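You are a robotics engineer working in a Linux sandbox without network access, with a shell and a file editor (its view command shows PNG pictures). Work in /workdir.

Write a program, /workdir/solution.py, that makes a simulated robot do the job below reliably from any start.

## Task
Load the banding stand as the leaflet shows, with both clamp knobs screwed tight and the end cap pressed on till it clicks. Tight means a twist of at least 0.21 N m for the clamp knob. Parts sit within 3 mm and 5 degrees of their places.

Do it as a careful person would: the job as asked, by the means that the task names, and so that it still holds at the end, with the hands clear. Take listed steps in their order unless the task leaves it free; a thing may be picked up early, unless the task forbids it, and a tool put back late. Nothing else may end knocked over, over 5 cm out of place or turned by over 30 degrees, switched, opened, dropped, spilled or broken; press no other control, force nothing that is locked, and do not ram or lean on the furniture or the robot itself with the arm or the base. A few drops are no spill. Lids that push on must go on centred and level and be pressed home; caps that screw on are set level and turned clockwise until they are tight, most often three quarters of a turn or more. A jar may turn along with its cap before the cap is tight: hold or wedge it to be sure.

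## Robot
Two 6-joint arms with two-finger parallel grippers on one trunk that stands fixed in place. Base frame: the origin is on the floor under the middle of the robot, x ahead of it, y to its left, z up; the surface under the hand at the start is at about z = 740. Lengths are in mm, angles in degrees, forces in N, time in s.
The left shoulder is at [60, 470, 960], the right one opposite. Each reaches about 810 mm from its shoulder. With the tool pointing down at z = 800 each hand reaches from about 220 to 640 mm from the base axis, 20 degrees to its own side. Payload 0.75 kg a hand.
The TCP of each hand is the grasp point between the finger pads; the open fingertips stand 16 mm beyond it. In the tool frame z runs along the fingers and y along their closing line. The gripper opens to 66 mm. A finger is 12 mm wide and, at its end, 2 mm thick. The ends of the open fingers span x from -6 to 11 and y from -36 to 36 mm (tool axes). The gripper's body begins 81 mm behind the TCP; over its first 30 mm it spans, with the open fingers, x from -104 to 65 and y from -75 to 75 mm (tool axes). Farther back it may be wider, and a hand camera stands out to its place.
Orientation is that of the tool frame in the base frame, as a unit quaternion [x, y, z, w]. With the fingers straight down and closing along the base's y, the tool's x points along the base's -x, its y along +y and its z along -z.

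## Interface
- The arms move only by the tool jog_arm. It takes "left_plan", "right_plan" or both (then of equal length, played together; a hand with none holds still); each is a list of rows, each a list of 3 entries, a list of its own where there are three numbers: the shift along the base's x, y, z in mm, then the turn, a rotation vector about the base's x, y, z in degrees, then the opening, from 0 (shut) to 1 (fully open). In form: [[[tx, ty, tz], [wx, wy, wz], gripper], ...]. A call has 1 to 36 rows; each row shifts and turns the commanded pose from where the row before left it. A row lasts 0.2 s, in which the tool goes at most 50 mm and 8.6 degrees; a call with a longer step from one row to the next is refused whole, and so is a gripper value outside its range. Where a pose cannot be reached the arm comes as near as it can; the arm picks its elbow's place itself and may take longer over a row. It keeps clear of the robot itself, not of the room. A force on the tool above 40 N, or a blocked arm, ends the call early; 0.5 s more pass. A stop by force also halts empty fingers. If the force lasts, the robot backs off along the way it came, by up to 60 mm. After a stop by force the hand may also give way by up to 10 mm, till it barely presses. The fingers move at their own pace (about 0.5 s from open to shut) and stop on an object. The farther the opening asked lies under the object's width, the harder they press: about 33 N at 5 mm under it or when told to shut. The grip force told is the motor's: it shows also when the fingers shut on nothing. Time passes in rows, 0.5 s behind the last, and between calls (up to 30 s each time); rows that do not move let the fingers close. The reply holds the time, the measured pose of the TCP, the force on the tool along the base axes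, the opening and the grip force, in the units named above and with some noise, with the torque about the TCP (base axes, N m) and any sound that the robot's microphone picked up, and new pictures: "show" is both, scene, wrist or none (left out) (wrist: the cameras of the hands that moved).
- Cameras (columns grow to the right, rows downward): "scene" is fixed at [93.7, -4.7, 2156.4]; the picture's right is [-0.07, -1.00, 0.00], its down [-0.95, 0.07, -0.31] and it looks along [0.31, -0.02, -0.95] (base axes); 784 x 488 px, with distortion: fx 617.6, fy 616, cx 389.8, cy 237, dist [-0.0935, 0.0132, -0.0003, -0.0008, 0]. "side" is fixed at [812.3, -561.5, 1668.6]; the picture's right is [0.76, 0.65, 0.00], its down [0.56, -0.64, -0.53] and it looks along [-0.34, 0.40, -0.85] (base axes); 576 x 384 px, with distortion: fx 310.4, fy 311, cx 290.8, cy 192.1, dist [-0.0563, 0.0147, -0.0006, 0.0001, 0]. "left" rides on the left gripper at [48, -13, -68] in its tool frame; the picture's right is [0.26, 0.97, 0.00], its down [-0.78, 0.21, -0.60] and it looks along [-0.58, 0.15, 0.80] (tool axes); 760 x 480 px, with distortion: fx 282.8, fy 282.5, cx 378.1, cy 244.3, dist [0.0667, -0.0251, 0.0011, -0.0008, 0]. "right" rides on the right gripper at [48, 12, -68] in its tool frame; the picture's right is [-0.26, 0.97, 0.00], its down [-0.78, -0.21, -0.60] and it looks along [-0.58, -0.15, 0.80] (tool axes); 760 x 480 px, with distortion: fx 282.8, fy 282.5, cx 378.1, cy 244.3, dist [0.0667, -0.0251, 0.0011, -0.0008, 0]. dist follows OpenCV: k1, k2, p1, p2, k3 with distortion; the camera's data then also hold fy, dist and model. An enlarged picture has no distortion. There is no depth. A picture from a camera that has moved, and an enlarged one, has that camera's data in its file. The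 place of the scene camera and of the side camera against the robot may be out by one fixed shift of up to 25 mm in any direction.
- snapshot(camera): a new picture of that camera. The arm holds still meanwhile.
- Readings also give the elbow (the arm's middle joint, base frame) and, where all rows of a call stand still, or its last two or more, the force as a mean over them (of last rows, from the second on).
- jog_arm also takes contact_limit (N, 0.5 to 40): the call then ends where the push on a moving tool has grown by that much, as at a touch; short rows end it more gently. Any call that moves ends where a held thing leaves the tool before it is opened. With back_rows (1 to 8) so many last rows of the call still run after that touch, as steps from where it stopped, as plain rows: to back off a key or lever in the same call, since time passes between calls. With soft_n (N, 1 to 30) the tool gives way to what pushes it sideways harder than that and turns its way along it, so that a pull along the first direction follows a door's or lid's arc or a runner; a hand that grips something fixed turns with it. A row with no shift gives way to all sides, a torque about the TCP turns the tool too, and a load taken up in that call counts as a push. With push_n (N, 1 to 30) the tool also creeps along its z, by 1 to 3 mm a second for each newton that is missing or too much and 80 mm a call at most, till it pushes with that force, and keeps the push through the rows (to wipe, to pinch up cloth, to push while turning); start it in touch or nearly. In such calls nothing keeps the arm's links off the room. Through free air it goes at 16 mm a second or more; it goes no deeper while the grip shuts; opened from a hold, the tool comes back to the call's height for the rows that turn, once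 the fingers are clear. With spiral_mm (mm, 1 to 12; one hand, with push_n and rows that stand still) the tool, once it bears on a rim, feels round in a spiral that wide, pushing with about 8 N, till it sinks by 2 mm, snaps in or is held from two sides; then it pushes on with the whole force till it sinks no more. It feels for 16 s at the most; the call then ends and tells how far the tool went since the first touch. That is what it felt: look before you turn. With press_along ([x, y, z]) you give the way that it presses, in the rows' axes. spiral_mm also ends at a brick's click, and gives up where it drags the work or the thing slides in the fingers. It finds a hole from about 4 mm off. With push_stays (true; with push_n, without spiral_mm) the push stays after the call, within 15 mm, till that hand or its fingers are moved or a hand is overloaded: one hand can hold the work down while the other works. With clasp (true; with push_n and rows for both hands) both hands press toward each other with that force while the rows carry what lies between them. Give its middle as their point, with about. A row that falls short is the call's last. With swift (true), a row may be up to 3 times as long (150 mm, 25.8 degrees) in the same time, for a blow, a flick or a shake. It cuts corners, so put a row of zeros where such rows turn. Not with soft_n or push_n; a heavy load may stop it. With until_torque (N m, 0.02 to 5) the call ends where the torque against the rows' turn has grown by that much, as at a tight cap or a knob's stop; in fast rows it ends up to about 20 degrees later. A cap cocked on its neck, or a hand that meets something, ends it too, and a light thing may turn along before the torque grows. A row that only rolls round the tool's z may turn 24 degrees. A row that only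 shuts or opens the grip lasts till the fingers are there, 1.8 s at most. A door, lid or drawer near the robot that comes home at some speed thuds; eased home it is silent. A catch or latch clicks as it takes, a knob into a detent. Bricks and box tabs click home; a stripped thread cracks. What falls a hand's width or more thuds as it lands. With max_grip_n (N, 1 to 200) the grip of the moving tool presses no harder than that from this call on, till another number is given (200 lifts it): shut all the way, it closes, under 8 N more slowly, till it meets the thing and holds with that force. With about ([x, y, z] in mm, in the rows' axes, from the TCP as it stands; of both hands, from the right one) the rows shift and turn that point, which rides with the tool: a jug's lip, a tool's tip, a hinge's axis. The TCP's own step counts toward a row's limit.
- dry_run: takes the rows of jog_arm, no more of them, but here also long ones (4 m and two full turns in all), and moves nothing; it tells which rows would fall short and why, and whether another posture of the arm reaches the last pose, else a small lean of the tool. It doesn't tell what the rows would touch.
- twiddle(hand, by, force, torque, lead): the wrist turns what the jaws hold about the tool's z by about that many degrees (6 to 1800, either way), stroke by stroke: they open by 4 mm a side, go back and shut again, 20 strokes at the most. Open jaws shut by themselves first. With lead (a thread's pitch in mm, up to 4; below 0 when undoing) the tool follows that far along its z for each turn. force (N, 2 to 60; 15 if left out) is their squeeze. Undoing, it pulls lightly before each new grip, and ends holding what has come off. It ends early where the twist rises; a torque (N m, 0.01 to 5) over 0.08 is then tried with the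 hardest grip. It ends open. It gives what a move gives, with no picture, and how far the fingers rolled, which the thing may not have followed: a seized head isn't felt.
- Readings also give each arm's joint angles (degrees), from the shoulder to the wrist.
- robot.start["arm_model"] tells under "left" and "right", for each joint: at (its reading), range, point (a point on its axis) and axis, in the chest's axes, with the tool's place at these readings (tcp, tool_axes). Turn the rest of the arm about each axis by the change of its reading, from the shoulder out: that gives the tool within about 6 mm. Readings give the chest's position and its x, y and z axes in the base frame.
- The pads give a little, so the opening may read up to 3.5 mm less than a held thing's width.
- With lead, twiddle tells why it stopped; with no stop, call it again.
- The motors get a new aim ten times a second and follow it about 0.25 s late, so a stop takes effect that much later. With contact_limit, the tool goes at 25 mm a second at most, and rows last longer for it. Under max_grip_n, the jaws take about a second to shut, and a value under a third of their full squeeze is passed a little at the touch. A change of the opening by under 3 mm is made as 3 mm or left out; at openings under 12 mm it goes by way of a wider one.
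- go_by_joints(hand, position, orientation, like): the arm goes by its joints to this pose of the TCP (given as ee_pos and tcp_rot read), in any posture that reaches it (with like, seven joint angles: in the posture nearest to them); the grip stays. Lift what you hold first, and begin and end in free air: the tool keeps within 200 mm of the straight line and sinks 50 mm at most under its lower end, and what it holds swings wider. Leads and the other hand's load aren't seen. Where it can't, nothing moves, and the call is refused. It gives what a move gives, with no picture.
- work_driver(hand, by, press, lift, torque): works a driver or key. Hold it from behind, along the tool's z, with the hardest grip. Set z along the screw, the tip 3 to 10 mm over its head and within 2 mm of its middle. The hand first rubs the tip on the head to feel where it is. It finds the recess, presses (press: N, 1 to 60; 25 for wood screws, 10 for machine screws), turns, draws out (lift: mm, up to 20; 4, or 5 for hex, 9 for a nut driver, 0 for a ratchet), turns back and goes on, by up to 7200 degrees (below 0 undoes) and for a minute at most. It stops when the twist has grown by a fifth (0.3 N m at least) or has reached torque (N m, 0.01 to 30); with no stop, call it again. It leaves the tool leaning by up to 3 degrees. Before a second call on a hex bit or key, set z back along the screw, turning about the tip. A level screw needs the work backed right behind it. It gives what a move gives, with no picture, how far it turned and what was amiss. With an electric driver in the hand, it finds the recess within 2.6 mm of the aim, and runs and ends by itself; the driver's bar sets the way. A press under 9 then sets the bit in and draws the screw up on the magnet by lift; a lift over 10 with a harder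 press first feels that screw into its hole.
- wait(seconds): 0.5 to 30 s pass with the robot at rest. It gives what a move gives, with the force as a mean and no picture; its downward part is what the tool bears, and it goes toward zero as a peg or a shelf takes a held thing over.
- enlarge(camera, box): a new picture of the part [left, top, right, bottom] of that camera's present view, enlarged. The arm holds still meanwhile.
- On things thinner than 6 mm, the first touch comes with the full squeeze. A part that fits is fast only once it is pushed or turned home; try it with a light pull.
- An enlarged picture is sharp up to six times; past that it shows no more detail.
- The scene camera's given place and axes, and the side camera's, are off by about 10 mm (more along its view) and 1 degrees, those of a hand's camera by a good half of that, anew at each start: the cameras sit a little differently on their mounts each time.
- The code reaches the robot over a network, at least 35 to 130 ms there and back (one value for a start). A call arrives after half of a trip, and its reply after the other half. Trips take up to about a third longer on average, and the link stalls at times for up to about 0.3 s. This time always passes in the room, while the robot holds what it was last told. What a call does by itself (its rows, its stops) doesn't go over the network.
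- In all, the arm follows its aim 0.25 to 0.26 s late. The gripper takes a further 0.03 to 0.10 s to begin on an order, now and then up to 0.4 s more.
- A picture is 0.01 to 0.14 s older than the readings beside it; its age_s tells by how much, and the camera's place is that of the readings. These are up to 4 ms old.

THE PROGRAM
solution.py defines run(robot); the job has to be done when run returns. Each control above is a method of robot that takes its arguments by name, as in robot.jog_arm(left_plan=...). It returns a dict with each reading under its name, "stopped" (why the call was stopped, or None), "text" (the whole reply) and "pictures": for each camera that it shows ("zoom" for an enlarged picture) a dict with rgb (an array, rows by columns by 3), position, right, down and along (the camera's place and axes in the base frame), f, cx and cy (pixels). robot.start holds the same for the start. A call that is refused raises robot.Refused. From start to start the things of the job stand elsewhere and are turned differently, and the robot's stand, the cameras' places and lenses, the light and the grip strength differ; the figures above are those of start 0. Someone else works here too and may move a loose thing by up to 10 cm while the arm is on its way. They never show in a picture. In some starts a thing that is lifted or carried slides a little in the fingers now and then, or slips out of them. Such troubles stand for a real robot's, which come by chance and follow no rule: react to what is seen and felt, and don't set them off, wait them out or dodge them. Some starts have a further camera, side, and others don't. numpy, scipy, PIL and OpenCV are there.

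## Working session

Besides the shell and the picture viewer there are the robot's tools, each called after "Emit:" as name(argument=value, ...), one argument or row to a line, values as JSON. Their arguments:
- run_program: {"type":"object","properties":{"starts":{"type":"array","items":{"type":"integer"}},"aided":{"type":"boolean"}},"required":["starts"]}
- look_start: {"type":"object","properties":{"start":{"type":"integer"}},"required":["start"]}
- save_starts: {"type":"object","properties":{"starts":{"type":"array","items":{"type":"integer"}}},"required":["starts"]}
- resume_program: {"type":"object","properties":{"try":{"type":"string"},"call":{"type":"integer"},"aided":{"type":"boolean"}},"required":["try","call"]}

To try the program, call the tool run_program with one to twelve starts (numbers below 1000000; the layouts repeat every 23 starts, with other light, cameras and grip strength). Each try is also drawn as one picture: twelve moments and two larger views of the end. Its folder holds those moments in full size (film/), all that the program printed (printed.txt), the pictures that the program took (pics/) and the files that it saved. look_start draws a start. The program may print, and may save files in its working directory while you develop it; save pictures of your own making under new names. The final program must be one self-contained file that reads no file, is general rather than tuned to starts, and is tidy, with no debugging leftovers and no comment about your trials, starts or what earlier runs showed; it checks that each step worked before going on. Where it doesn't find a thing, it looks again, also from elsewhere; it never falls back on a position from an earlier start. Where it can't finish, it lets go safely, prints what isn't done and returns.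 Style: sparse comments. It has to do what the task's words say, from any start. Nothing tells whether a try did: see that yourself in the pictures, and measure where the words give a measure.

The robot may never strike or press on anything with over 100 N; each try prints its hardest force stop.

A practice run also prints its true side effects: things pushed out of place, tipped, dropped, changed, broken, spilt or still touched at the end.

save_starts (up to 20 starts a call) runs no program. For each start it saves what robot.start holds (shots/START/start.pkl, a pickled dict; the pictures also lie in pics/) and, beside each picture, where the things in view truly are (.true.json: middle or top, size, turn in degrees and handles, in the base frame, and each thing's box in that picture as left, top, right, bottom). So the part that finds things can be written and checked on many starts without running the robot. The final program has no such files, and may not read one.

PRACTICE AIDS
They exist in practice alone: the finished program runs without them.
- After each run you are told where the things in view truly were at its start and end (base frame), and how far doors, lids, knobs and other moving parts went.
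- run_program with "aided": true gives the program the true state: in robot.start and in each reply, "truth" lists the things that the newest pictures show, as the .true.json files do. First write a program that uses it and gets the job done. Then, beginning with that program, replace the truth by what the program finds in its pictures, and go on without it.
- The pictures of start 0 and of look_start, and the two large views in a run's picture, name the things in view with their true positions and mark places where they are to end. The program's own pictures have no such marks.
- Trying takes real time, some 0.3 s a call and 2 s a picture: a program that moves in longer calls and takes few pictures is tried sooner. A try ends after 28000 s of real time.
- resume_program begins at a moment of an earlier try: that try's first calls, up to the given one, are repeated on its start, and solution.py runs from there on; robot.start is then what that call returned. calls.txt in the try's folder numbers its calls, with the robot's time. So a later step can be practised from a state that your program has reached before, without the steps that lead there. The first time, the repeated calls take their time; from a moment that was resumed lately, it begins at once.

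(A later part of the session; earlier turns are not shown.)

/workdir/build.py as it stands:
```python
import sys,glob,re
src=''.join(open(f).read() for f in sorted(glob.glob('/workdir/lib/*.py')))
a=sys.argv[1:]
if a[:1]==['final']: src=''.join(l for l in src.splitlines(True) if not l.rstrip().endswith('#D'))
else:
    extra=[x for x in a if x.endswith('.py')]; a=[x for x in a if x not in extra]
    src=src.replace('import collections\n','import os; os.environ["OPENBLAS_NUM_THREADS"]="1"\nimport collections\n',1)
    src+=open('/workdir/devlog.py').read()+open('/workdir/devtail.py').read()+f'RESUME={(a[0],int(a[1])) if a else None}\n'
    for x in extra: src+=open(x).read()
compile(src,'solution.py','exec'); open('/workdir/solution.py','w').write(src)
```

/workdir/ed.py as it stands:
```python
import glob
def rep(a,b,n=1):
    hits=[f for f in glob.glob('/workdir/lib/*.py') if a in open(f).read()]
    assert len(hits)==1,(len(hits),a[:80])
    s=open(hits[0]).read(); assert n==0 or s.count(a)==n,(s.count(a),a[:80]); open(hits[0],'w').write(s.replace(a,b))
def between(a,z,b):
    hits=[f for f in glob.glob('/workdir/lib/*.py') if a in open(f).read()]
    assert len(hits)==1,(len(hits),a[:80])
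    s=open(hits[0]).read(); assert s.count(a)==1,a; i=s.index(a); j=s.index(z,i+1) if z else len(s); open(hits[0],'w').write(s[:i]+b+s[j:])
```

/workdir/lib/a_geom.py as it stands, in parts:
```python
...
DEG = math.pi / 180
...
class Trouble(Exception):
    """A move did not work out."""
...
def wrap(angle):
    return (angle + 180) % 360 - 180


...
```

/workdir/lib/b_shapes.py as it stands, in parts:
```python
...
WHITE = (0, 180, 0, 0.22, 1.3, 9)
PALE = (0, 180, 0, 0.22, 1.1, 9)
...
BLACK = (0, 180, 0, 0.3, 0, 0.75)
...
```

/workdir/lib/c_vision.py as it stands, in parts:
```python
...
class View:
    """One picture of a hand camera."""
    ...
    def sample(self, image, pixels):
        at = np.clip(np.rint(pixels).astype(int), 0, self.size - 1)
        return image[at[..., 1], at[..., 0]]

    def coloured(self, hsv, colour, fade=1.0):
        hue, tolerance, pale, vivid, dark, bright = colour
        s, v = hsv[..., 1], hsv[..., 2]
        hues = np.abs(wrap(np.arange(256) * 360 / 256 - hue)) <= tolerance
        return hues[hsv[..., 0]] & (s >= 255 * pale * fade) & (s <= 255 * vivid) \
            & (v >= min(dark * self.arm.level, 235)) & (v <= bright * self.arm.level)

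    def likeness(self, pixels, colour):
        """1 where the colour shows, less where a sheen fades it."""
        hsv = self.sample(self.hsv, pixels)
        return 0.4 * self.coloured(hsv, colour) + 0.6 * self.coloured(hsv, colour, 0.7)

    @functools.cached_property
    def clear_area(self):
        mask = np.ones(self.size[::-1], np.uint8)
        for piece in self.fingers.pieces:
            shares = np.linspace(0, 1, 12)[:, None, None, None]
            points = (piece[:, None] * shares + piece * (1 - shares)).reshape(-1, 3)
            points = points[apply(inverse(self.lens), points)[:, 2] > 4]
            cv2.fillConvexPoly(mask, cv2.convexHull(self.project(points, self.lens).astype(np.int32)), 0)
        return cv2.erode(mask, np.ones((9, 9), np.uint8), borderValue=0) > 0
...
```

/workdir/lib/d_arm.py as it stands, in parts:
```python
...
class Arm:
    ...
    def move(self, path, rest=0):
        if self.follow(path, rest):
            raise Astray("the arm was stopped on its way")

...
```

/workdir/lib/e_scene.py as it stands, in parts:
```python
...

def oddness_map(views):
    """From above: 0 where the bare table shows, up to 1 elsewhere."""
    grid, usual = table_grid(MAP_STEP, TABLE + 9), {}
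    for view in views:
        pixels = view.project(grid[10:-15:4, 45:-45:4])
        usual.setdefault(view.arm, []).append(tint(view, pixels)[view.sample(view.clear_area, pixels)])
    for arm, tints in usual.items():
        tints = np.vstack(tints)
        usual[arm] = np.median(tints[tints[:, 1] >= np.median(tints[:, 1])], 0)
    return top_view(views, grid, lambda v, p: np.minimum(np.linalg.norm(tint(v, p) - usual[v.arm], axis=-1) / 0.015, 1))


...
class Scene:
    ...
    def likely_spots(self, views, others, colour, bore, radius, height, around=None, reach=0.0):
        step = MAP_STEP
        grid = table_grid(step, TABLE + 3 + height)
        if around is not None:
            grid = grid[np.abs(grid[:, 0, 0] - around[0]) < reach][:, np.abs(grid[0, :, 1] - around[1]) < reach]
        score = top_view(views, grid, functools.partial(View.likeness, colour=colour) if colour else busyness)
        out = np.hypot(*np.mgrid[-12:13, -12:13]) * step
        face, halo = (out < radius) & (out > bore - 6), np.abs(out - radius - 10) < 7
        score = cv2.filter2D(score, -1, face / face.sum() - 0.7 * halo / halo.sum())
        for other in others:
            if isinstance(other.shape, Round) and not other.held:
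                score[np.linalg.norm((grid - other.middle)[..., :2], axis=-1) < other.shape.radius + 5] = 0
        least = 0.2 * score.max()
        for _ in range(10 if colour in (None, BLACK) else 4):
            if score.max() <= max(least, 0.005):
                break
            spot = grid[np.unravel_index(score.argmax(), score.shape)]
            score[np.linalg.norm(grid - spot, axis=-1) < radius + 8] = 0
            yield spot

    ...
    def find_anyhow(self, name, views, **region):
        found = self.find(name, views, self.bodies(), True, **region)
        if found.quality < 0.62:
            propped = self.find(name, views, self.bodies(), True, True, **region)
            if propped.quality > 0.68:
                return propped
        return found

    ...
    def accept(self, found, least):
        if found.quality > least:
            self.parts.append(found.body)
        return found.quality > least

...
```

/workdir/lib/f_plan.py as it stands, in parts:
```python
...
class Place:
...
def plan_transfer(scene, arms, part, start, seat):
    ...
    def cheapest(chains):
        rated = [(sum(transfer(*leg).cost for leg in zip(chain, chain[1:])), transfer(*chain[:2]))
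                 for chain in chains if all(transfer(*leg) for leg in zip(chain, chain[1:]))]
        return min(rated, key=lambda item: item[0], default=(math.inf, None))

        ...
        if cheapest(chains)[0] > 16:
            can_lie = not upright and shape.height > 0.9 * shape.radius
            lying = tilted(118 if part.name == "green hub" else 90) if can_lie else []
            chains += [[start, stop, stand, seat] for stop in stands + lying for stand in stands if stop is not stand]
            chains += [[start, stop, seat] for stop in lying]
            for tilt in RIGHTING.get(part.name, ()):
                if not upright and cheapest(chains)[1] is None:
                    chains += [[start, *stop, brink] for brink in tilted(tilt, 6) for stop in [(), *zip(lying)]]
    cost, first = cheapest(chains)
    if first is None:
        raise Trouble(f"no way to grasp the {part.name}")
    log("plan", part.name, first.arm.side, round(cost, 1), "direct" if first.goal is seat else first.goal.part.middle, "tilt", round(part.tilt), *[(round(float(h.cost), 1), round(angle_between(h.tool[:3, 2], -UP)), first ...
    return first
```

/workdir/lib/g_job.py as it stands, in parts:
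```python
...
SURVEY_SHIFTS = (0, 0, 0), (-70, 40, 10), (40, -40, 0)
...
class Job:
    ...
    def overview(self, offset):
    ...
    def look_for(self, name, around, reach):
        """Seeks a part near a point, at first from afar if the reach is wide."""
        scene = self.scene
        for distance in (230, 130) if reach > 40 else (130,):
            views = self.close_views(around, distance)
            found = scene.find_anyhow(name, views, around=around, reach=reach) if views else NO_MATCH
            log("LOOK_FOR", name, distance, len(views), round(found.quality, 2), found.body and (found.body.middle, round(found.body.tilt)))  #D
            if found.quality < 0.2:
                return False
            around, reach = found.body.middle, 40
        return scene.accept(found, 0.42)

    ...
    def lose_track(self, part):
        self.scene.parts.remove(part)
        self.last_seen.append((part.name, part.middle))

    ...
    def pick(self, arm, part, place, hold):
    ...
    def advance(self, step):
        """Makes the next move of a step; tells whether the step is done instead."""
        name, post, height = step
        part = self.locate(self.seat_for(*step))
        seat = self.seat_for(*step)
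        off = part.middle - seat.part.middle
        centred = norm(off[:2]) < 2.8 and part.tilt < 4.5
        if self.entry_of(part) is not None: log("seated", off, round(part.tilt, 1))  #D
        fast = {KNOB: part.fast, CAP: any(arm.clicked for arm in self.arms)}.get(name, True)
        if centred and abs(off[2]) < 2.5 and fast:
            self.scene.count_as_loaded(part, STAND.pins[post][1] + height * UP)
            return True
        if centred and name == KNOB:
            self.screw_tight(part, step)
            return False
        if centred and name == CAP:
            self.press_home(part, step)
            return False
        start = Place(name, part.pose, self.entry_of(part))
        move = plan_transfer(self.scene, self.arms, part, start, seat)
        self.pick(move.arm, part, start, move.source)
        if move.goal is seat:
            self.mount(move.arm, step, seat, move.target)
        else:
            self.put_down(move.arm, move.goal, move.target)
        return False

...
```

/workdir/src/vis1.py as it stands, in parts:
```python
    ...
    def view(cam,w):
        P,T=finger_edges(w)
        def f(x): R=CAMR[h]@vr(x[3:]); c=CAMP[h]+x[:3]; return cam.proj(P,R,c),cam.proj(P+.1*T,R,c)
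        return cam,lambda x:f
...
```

```bash
cd /workdir && cat > x/e93.py <<'EOF'
from ed import *
between('''    def coloured(self, hsv, colour, fade=1.0):''','''    @functools.cached_property''','''    def coloured(self, hsv, colour, slack=1.0):
        hue, tolerance, pale, vivid, dark, bright = colour
        s, v, level = hsv[..., 1], hsv[..., 2], self.arm.level
        hues = np.abs(wrap(np.arange(256) * 360 / 256 - hue)) <= tolerance * slack
        return hues[hsv[..., 0]] & (s >= 255 * pale / slack) & (s <= 255 * vivid * slack) \\
            & (v >= min(dark * level, 235) / slack ** 0.5) & (v <= bright * level * slack ** 0.5)

    def likeness(self, pixels, colour):
        """1 where the colour shows, less where a sheen or the light's tint alters it."""
        hsv = self.sample(self.hsv, pixels)
        return 0.4 * self.coloured(hsv, colour) + 0.6 * self.coloured(hsv, colour, 1.45)

''')
rep('''def oddness_map(views):''','''def salience(view, pixels, colour):
    """Likeness to a colour, for white and black weighted by how light or dark it is."""
    light = view.sample(view.hsv, pixels)[..., 2] / view.arm.level
    weights = {WHITE: light ** 2 / 4, PALE: light ** 2 / 4, BLACK: np.clip(1.8 * (1 - light), 0, 1)}
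    return view.likeness(pixels, colour) * weights.get(colour, 1)


def oddness_map(views):''')
rep('''functools.partial(View.likeness, colour=colour) if colour else busyness)
        out = np.hypot(*np.mgrid[-12:13, -12:13]) * step
        face, halo = (out < radius) & (out > bore - 6), np.abs(out - radius - 10) < 7
        score = cv2.filter2D(score, -1, face / face.sum() - 0.7 * halo / halo.sum())
''','''functools.partial(salience, colour=colour) if colour else busyness)
        x, y = np.mgrid[-12:13, -12:13] * step
        out, bearing = np.hypot(x, y), np.arctan2(y, x) / DEG
        areas = [(out < radius) & (out > bore - 6)]
        areas += [(np.abs(out - radius - 10) < 7) & (np.abs(wrap(bearing - way)) <= 45) for way in range(0, 360, 45)]
        face, *beside = (cv2.filter2D(score, -1, area / area.sum()) for area in areas)
        score = face - (0.8 * np.max(beside, 0) if colour in (WHITE, BLACK) else 0.7 * np.mean(beside, 0))
''')
rep('''        least = 0.2 * score.max()
        for _ in range(10 if colour in (None, BLACK) else 4):''','''        least = 0.15 * score.max()
        for _ in range(10 if colour in (None, BLACK) else 6):''')
rep('''        if found.quality < 0.62:
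''','''        if found.quality < 0.62 and len(views) > 2:
''')
rep('''        return scene.accept(found, 0.42)''','''        return scene.accept(found, 0.6 - 0.06 * len(views))''')
rep('''    cost, first = cheapest(chains)
    if first is None:
        raise Trouble(f"no way to grasp the {part.name}")
    log("plan", part.name, first.arm.side, round(cost, 1),''','''    cost, first = cheapest(chains)  #D
    if first: log("plan", part.name, first.arm.side, round(cost, 1),''')
rep('''  #D
    return first
''','''  #D
    return cheapest(chains)[1]
''')
rep('''        self.pick(move.arm, part, start, move.source)
''','''        if move is None:
            self.lose_track(part)
            raise Trouble(f"there is no way to grasp the {name}")
        self.pick(move.arm, part, start, move.source)
''')
EOF
PYTHONPATH=. python x/e93.py; grep -h LOOK_FOR runs/02[1-7]*/out.txt runs/019*/out.txt | awk '{print $5,$6}' | sort | uniq -c; grep -h LOOK_FOR runs/02[1-7]*/out.txt runs/019*/out.txt | awk '$5==130 && $7<0.7' | cut -c1-100
python - <<'EOF'
L=[n for n in range(2300,2500) if n%23<=14][:120]
for i in range(0,120,20): print(L[i:i+20])
EOF
```

```text
      9 130 2
    101 130 3
     69 230 3
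64 LOOK_FOR spacer sleeve 130 3 0.27 (array([245.7, 493.3, 751.2]), 87)
70 LOOK_FOR spacer sleeve 130 3 0.26 (array([272.3, 503.6, 750.9]), 90)
76 LOOK_FOR spacer sleeve 130 3 0.22 (array([264.3, 509.8, 750.8]), 95)
133 LOOK_FOR spacer sleeve 130 3 0.51 (array([ 577.2, -294.5,  751.7]), 90)
388 LOOK_FOR blue hub 130 3 0.37 (array([377.9,  35.6, 752.5]), 0)
63 LOOK_FOR clamp knob 130 3 0.29 (array([ 621.1, -420.1,  755.4]), 92)
69 LOOK_FOR clamp knob 130 3 0.33 (array([ 624.7, -420.5,  755.6]), 87)
74 LOOK_FOR clamp knob 130 2 0.25 (array([705.9, 121.3, 755.5]), 90)
63 LOOK_FOR spacer sleeve 130 3 0.63 (array([ 680.5, -475.9,  756.5]), 1)
63 LOOK_FOR spacer sleeve 130 3 0.46 (array([ 580.9, -294.9,  751.7]), 93)
63 LOOK_FOR spacer sleeve 130 3 0.53 (array([ 624.6, -413.7,  751. ]), 89)
68 LOOK_FOR clamp knob 130 2 0.3 (array([709.9, 115. , 756.3]), 82)
72 LOOK_FOR clamp knob 130 2 0.26 (array([710.1, 115.4, 756.3]), 81)
79 LOOK_FOR clamp knob 130 3 0.3 (array([581.2, -82. , 769.8]), 90)
314 LOOK_FOR paper roll 130 3 0.44 (array([ 606. , -374.3,  761.4]), 12)
331 LOOK_FOR paper roll 130 3 0.45 (array([ 606. , -375.1,  761.5]), 12)
396 LOOK_FOR paper roll 130 3 0.43 (array([ 606.4, -374.5,  761.2]), 11)
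413 LOOK_FOR paper roll 130 3 0.43 (array([ 605.9, -374.9,  761.4]), 13)
430 LOOK_FOR paper roll 130 3 0.43 (array([ 606.1, -374.8,  761.5]), 13)
495 LOOK_FOR paper roll 130 3 0.46 (array([ 606.7, -375.2,  761.3]), 10)
512 LOOK_FOR paper roll 130 3 0.46 (array([ 606.3, -374.5,  761.1]), 12)
529 LOOK_FOR paper roll 130 3 0.46 (array([ 606.7, -375.3,  761.3]), 11)
313 LOOK_FOR film reel 130 2 0.47 (array([757.5, 355.2, 768.3]), 89)
130 LOOK_FOR green hub 130 3 0.32 (array([437.2, 239.2, 767.4]), 23)
191 LOOK_FOR green hub 130 3 0.31 (array([436.1, 239.9, 765.2]), 21)
247 LOOK_FOR green hub 130 3 0.3 (array([437.1, 239.5, 764.3]), 18)
253 LOOK_FOR green hub 130 3 0.32 (array([437.2, 239.6, 761.6]), 16)
259 LOOK_FOR green hub 130 3 0.32 (array([436.3, 239.4, 766.7]), 23)
327 LOOK_FOR green hub 130 3 0.28 (array([436.5, 239.4, 766.5]), 24)
395 LOOK_FOR green hub 130 3 0.3 (array([436.4, 239.8, 764.1]), 21)
89 LOOK_FOR spacer sleeve 130 3 0.52 (array([ 519. , -143.2,  751.2]), 88)
346 LOOK_FOR guide roller 130 3 0.51 (array([684.3, 310.6, 752. ]), 89)
63 LOOK_FOR spacer sleeve 130 3 0.44 (array([ 587.6, -259.9,  751.5]), 90)
487 LOOK_FOR end cap 130 2 0.29 (array([724.1, 190.1, 748.9]), 91)
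491 LOOK_FOR end cap 130 2 0.24 (array([745.4, 200.3, 749.1]), 88)
495 LOOK_FOR end cap 130 2 0.3 (array([723.8, 189.9, 749. ]), 91)
640 LOOK_FOR end cap 130 2 0.44 (array([685.9, 115.4, 749.1]), 90)
398 LOOK_FOR end cap 130 3 0.65 (array([ 658. , -513.2,  755.1]), 180)
481 LOOK_FOR clamp knob 130 3 0.36 (array([ 438.5, -166.3,  769.7]), 89)
487 LOOK_FOR clamp knob 130 3 0.44 (array([ 626.2, -125. ,  769.7]), 91)
548 LOOK_FOR clamp knob 130 3 0.32 (array([ 440.3, -181.4,  769.7]), 89)
554 LOOK_FOR clamp knob 130 3 0.32 (array([ 604.9, -146.7,  761.4]), 180)
560 LOOK_FOR clamp knob 130 3 0.36 (array([ 545.2, -166.8,  769.7]), 90)
63 LOOK_FOR clamp knob 130 3 0.28 (array([ 626.3, -419.5,  756.1]), 90)
69 LOOK_FOR clamp knob 130 3 0.27 (array([ 627.2, -421.6,  755.4]), 92)
74 LOOK_FOR clamp knob 130 2 0.28 (array([710.6, 115.2, 756.1]), 81)
136 LOOK_FOR clamp knob 130 3 0.23 (array([ 624.4, -401.4,  755.9]), 92)
142 LOOK_FOR clamp knob 130 3 0.24 (array([ 615.3, -413.5,  751.6]), 161)
148 LOOK_FOR clamp knob 130 3 0.33 (array([ 624.3, -406. ,  756. ]), 89)
209 LOOK_FOR clamp knob 130 3 0.26 (array([ 624.6, -411.1,  755.1]), 90)
216 LOOK_FOR clamp knob 130 3 0.36 (array([590.6, 392.4, 755.7]), 87)
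223 LOOK_FOR clamp knob 130 3 0.28 (array([ 623.7, -405.4,  755.4]), 91)
[2300, 2301, 2302, 2303, 2304, 2305, 2306, 2307, 2308, 2309, 2310, 2311, 2312, 2313, 2314, 2323, 2324, 2325, 2326, 2327]
[2328, 2329, 2330, 2331, 2332, 2333, 2334, 2335, 2336, 2337, 2346, 2347, 2348, 2349, 2350, 2351, 2352, 2353, 2354, 2355]
[2356, 2357, 2358, 2359, 2360, 2369, 2370, 2371, 2372, 2373, 2374, 2375, 2376, 2377, 2378, 2379, 2380, 2381, 2382, 2383]
[2392, 2393, 2394, 2395, 2396, 2397, 2398, 2399, 2400, 2401, 2402, 2403, 2404, 2405, 2406, 2415, 2416, 2417, 2418, 2419]
[2420, 2421, 2422, 2423, 2424, 2425, 2426, 2427, 2428, 2429, 2438, 2439, 2440, 2441, 2442, 2443, 2444, 2445, 2446, 2447]
[2448, 2449, 2450, 2451, 2452, 2461, 2462, 2463, 2464, 2465, 2466, 2467, 2468, 2469, 2470, 2471, 2472, 2473, 2474, 2475]
```

Emit:
save_starts(
  starts=[2300,2301,2302,2303,2304,2305,2306,2307,2308,2309,2310,2311,2312,2313,2314,2323,2324,2325,2326,2327],
)

```text
shots/2300: start.pkl, pics/000_scene.true.json, pics/000_right.true.json, pics/000_left.true.json, pics/000_side.true.json
shots/2301: start.pkl, pics/000_scene.true.json, pics/000_right.true.json, pics/000_left.true.json, pics/000_side.true.json
shots/2302: start.pkl, pics/000_scene.true.json, pics/000_right.true.json, pics/000_left.true.json, pics/000_side.true.json
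shots/2303: start.pkl, pics/000_scene.true.json, pics/000_right.true.json, pics/000_left.true.json, pics/000_side.true.json
shots/2304: start.pkl, pics/000_scene.true.json, pics/000_right.true.json, pics/000_left.true.json, pics/000_side.true.json
shots/2305: start.pkl, pics/000_scene.true.json, pics/000_right.true.json, pics/000_left.true.json, pics/000_side.true.json
shots/2306: start.pkl, pics/000_scene.true.json, pics/000_right.true.json, pics/000_left.true.json, pics/000_side.true.json
shots/2307: start.pkl, pics/000_scene.true.json, pics/000_right.true.json, pics/000_left.true.json, pics/000_side.true.json
shots/2308: start.pkl, pics/000_scene.true.json, pics/000_right.true.json, pics/000_left.true.json, pics/000_side.true.json
shots/2309: start.pkl, pics/000_scene.true.json, pics/000_right.true.json, pics/000_left.true.json, pics/000_side.true.json
shots/2310: start.pkl, pics/000_scene.true.json, pics/000_right.true.json, pics/000_left.true.json, pics/000_side.true.json
shots/2311: start.pkl, pics/000_scene.true.json, pics/000_right.true.json, pics/000_left.true.json, pics/000_side.true.json
shots/2312: start.pkl, pics/000_scene.true.json, pics/000_right.true.json, pics/000_left.true.json, pics/000_side.true.json
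shots/2313: start.pkl, pics/000_scene.true.json, pics/000_right.true.json, pics/000_left.true.json, pics/000_side.true.json
shots/2314: start.pkl, pics/000_scene.true.json, pics/000_right.true.json, pics/000_left.true.json, pics/000_side.true.json
shots/2323: start.pkl, pics/000_scene.true.json, pics/000_right.true.json, pics/000_left.true.json, pics/000_side.true.json
shots/2324: start.pkl, pics/000_scene.true.json, pics/000_right.true.json, pics/000_left.true.json, pics/000_side.true.json
shots/2325: start.pkl, pics/000_scene.true.json, pics/000_right.true.json, pics/000_left.true.json, pics/000_side.true.json
shots/2326: start.pkl, pics/000_scene.true.json, pics/000_right.true.json, pics/000_left.true.json, pics/000_side.true.json
shots/2327: start.pkl, pics/000_scene.true.json, pics/000_right.true.json, pics/000_left.true.json, pics/000_side.true.json
```

Emit:
save_starts(
  starts=[2328,2329,2330,2331,2332,2333,2334,2335,2336,2337,2346,2347,2348,2349,2350,2351,2352,2353,2354,2355],
)

```text
shots/2328: start.pkl, pics/000_scene.true.json, pics/000_right.true.json, pics/000_left.true.json, pics/000_side.true.json
shots/2329: start.pkl, pics/000_scene.true.json, pics/000_right.true.json, pics/000_left.true.json, pics/000_side.true.json
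shots/2330: start.pkl, pics/000_scene.true.json, pics/000_right.true.json, pics/000_left.true.json, pics/000_side.true.json
shots/2331: start.pkl, pics/000_scene.true.json, pics/000_right.true.json, pics/000_left.true.json, pics/000_side.true.json
shots/2332: start.pkl, pics/000_scene.true.json, pics/000_right.true.json, pics/000_left.true.json, pics/000_side.true.json
shots/2333: start.pkl, pics/000_scene.true.json, pics/000_right.true.json, pics/000_left.true.json, pics/000_side.true.json
shots/2334: start.pkl, pics/000_scene.true.json, pics/000_right.true.json, pics/000_left.true.json, pics/000_side.true.json
shots/2335: start.pkl, pics/000_scene.true.json, pics/000_right.true.json, pics/000_left.true.json, pics/000_side.true.json
shots/2336: start.pkl, pics/000_scene.true.json, pics/000_right.true.json, pics/000_left.true.json, pics/000_side.true.json
shots/2337: start.pkl, pics/000_scene.true.json, pics/000_right.true.json, pics/000_left.true.json, pics/000_side.true.json
shots/2346: start.pkl, pics/000_scene.true.json, pics/000_right.true.json, pics/000_left.true.json, pics/000_side.true.json
shots/2347: start.pkl, pics/000_scene.true.json, pics/000_right.true.json, pics/000_left.true.json, pics/000_side.true.json
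shots/2348: start.pkl, pics/000_scene.true.json, pics/000_right.true.json, pics/000_left.true.json, pics/000_side.true.json
shots/2349: start.pkl, pics/000_scene.true.json, pics/000_right.true.json, pics/000_left.true.json, pics/000_side.true.json
shots/2350: start.pkl, pics/000_scene.true.json, pics/000_right.true.json, pics/000_left.true.json, pics/000_side.true.json
shots/2351: start.pkl, pics/000_scene.true.json, pics/000_right.true.json, pics/000_left.true.json, pics/000_side.true.json
shots/2352: start.pkl, pics/000_scene.true.json, pics/000_right.true.json, pics/000_left.true.json, pics/000_side.true.json
shots/2353: start.pkl, pics/000_scene.true.json, pics/000_right.true.json, pics/000_left.true.json, pics/000_side.true.json
shots/2354: start.pkl, pics/000_scene.true.json, pics/000_right.true.json, pics/000_left.true.json, pics/000_side.true.json
shots/2355: start.pkl, pics/000_scene.true.json, pics/000_right.true.json, pics/000_left.true.json, pics/000_side.true.json
```

Emit:
save_starts(
  starts=[2356,2357,2358,2359,2360,2369,2370,2371,2372,2373,2374,2375,2376,2377,2378,2379,2380,2381,2382,2383],
)

```text
shots/2356: start.pkl, pics/000_scene.true.json, pics/000_right.true.json, pics/000_left.true.json, pics/000_side.true.json
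shots/2357: start.pkl, pics/000_scene.true.json, pics/000_right.true.json, pics/000_left.true.json, pics/000_side.true.json
shots/2358: start.pkl, pics/000_scene.true.json, pics/000_right.true.json, pics/000_left.true.json, pics/000_side.true.json
shots/2359: start.pkl, pics/000_scene.true.json, pics/000_right.true.json, pics/000_left.true.json, pics/000_side.true.json
shots/2360: start.pkl, pics/000_scene.true.json, pics/000_right.true.json, pics/000_left.true.json, pics/000_side.true.json
shots/2369: start.pkl, pics/000_scene.true.json, pics/000_right.true.json, pics/000_left.true.json, pics/000_side.true.json
shots/2370: start.pkl, pics/000_scene.true.json, pics/000_right.true.json, pics/000_left.true.json, pics/000_side.true.json
shots/2371: start.pkl, pics/000_scene.true.json, pics/000_right.true.json, pics/000_left.true.json, pics/000_side.true.json
shots/2372: start.pkl, pics/000_scene.true.json, pics/000_right.true.json, pics/000_left.true.json, pics/000_side.true.json
shots/2373: start.pkl, pics/000_scene.true.json, pics/000_right.true.json, pics/000_left.true.json, pics/000_side.true.json
shots/2374: start.pkl, pics/000_scene.true.json, pics/000_right.true.json, pics/000_left.true.json, pics/000_side.true.json
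shots/2375: start.pkl, pics/000_scene.true.json, pics/000_right.true.json, pics/000_left.true.json, pics/000_side.true.json
shots/2376: start.pkl, pics/000_scene.true.json, pics/000_right.true.json, pics/000_left.true.json, pics/000_side.true.json
shots/2377: start.pkl, pics/000_scene.true.json, pics/000_right.true.json, pics/000_left.true.json, pics/000_side.true.json
shots/2378: start.pkl, pics/000_scene.true.json, pics/000_right.true.json, pics/000_left.true.json, pics/000_side.true.json
shots/2379: start.pkl, pics/000_scene.true.json, pics/000_right.true.json, pics/000_left.true.json, pics/000_side.true.json
shots/2380: start.pkl, pics/000_scene.true.json, pics/000_right.true.json, pics/000_left.true.json, pics/000_side.true.json
shots/2381: start.pkl, pics/000_scene.true.json, pics/000_right.true.json, pics/000_left.true.json, pics/000_side.true.json
shots/2382: start.pkl, pics/000_scene.true.json, pics/000_right.true.json, pics/000_left.true.json, pics/000_side.true.json
shots/2383: start.pkl, pics/000_scene.true.json, pics/000_right.true.json, pics/000_left.true.json, pics/000_side.true.json
```

Emit:
save_starts(
  starts=[2392,2393,2394,2395,2396,2397,2398,2399,2400,2401,2402,2403,2404,2405,2406,2415,2416,2417,2418,2419],
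)

```text
shots/2392: start.pkl, pics/000_scene.true.json, pics/000_right.true.json, pics/000_left.true.json, pics/000_side.true.json
shots/2393: start.pkl, pics/000_scene.true.json, pics/000_right.true.json, pics/000_left.true.json, pics/000_side.true.json
shots/2394: start.pkl, pics/000_scene.true.json, pics/000_right.true.json, pics/000_left.true.json, pics/000_side.true.json
shots/2395: start.pkl, pics/000_scene.true.json, pics/000_right.true.json, pics/000_left.true.json, pics/000_side.true.json
shots/2396: start.pkl, pics/000_scene.true.json, pics/000_right.true.json, pics/000_left.true.json, pics/000_side.true.json
shots/2397: start.pkl, pics/000_scene.true.json, pics/000_right.true.json, pics/000_left.true.json, pics/000_side.true.json
shots/2398: start.pkl, pics/000_scene.true.json, pics/000_right.true.json, pics/000_left.true.json, pics/000_side.true.json
shots/2399: start.pkl, pics/000_scene.true.json, pics/000_right.true.json, pics/000_left.true.json, pics/000_side.true.json
shots/2400: start.pkl, pics/000_scene.true.json, pics/000_right.true.json, pics/000_left.true.json, pics/000_side.true.json
shots/2401: start.pkl, pics/000_scene.true.json, pics/000_right.true.json, pics/000_left.true.json, pics/000_side.true.json
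shots/2402: start.pkl, pics/000_scene.true.json, pics/000_right.true.json, pics/000_left.true.json, pics/000_side.true.json
shots/2403: start.pkl, pics/000_scene.true.json, pics/000_right.true.json, pics/000_left.true.json, pics/000_side.true.json
shots/2404: start.pkl, pics/000_scene.true.json, pics/000_right.true.json, pics/000_left.true.json, pics/000_side.true.json
shots/2405: start.pkl, pics/000_scene.true.json, pics/000_right.true.json, pics/000_left.true.json, pics/000_side.true.json
shots/2406: start.pkl, pics/000_scene.true.json, pics/000_right.true.json, pics/000_left.true.json, pics/000_side.true.json
shots/2415: start.pkl, pics/000_scene.true.json, pics/000_right.true.json, pics/000_left.true.json, pics/000_side.true.json
shots/2416: start.pkl, pics/000_scene.true.json, pics/000_right.true.json, pics/000_left.true.json, pics/000_side.true.json
shots/2417: start.pkl, pics/000_scene.true.json, pics/000_right.true.json, pics/000_left.true.json, pics/000_side.true.json
shots/2418: start.pkl, pics/000_scene.true.json, pics/000_right.true.json, pics/000_left.true.json, pics/000_side.true.json
shots/2419: start.pkl, pics/000_scene.true.json, pics/000_right.true.json, pics/000_left.true.json, pics/000_side.true.json
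```

```bash
cd /workdir && cat > t28.py <<'EOF'
import cv2,glob,numpy as np
ds=sorted(glob.glob('shots/2???')); ims=[]
for d in ds:
    im=cv2.resize(cv2.imread(d+'/pics/000_right.png')[::-1,::-1],(190,120),interpolation=cv2.INTER_AREA); cv2.putText(im,d[6:],(2,12),0,.45,(0,255,255)); ims.append(im)
cv2.imwrite('v/lights.png',np.vstack([np.hstack(ims[i:i+8]) for i in range(0,80,8)]))
EOF
python t28.py; grep -h "confirm spacer" runs/02[1-7]*/out.txt runs/019*/out.txt | awk '{print $5}' | sort | head -40 | tr '\n' ' '
```

```text
0.4 0.42 0.49 0.5 0.51 0.52 0.52 0.53 0.54 0.54 0.55 0.6 0.6 0.63 0.64 0.65 0.65 0.67 0.67 0.68 0.68 0.68 0.68 0.68 0.68 0.69 0.69 0.69 0.69 0.7 0.7 0.7 0.7 0.71 0.71 0.71 0.71 0.71 0.72 0.72 
```

View /workdir/v/lights.png

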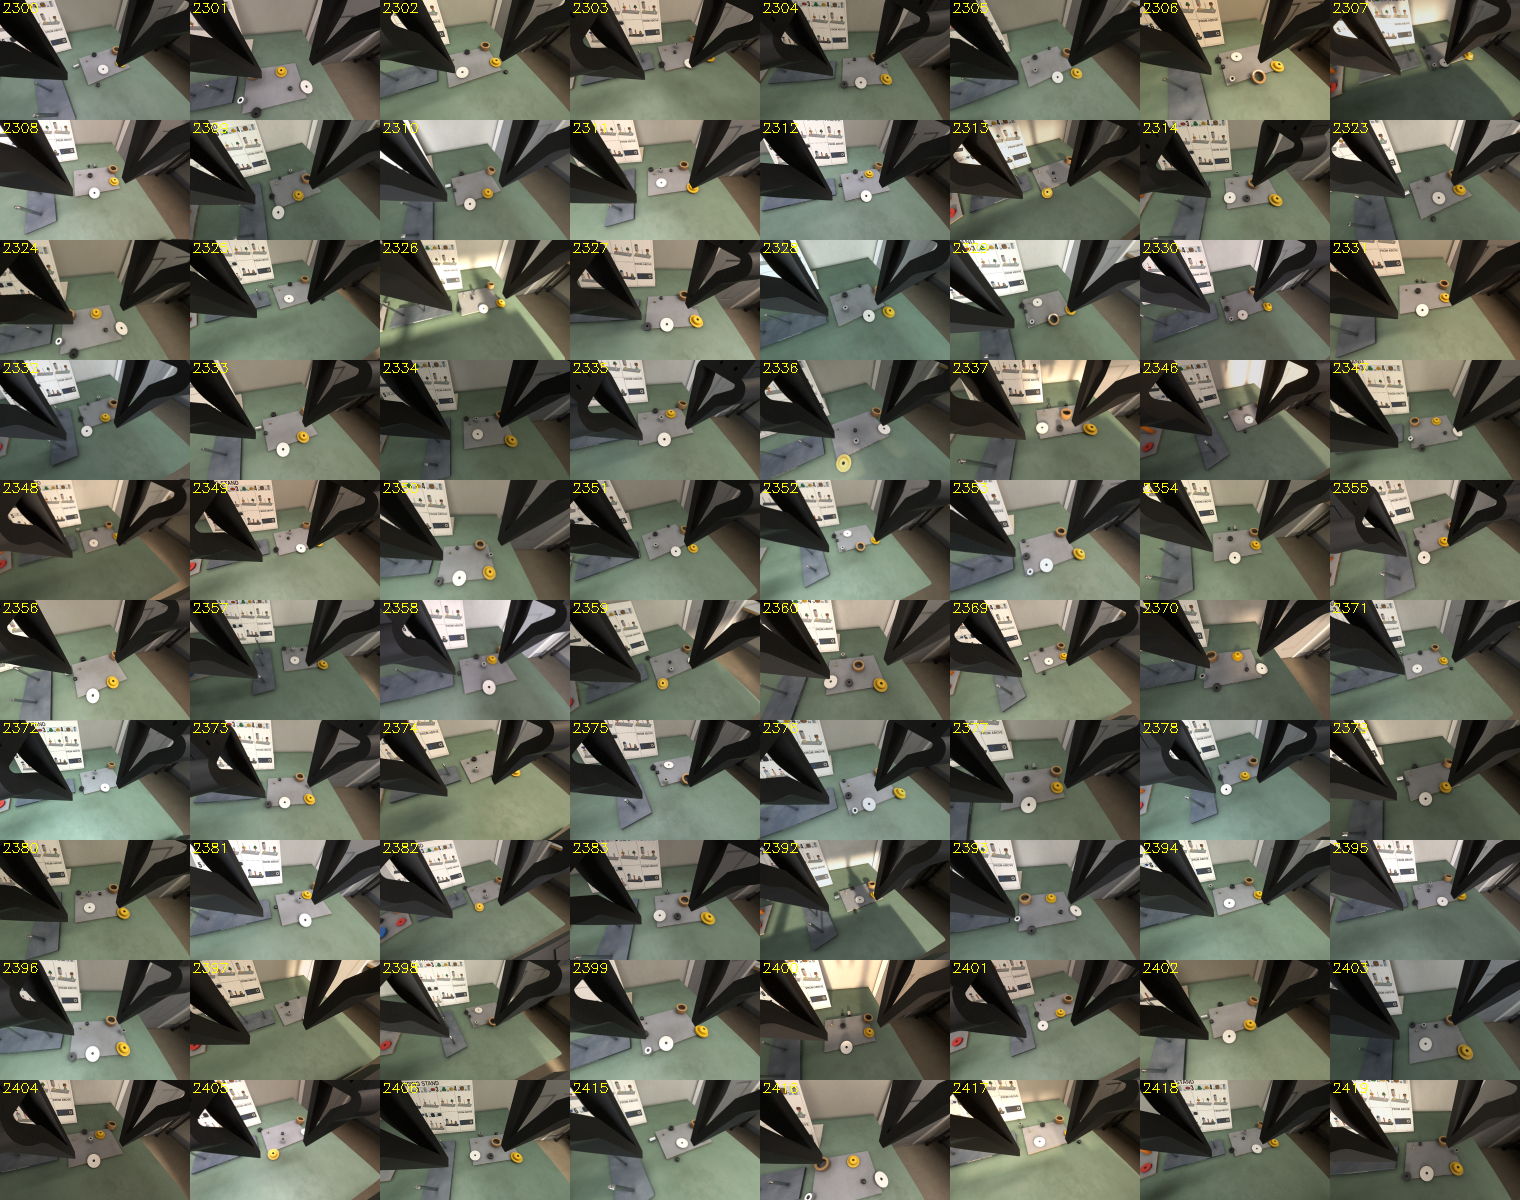

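```bash
cd /workdir && cat > x/survey.py <<'EOF'
def experiment(job, robot):
    job.overview(SURVEY_SHIFTS[0])
EOF
python build.py x/survey.py
```

```text
(no output)
```

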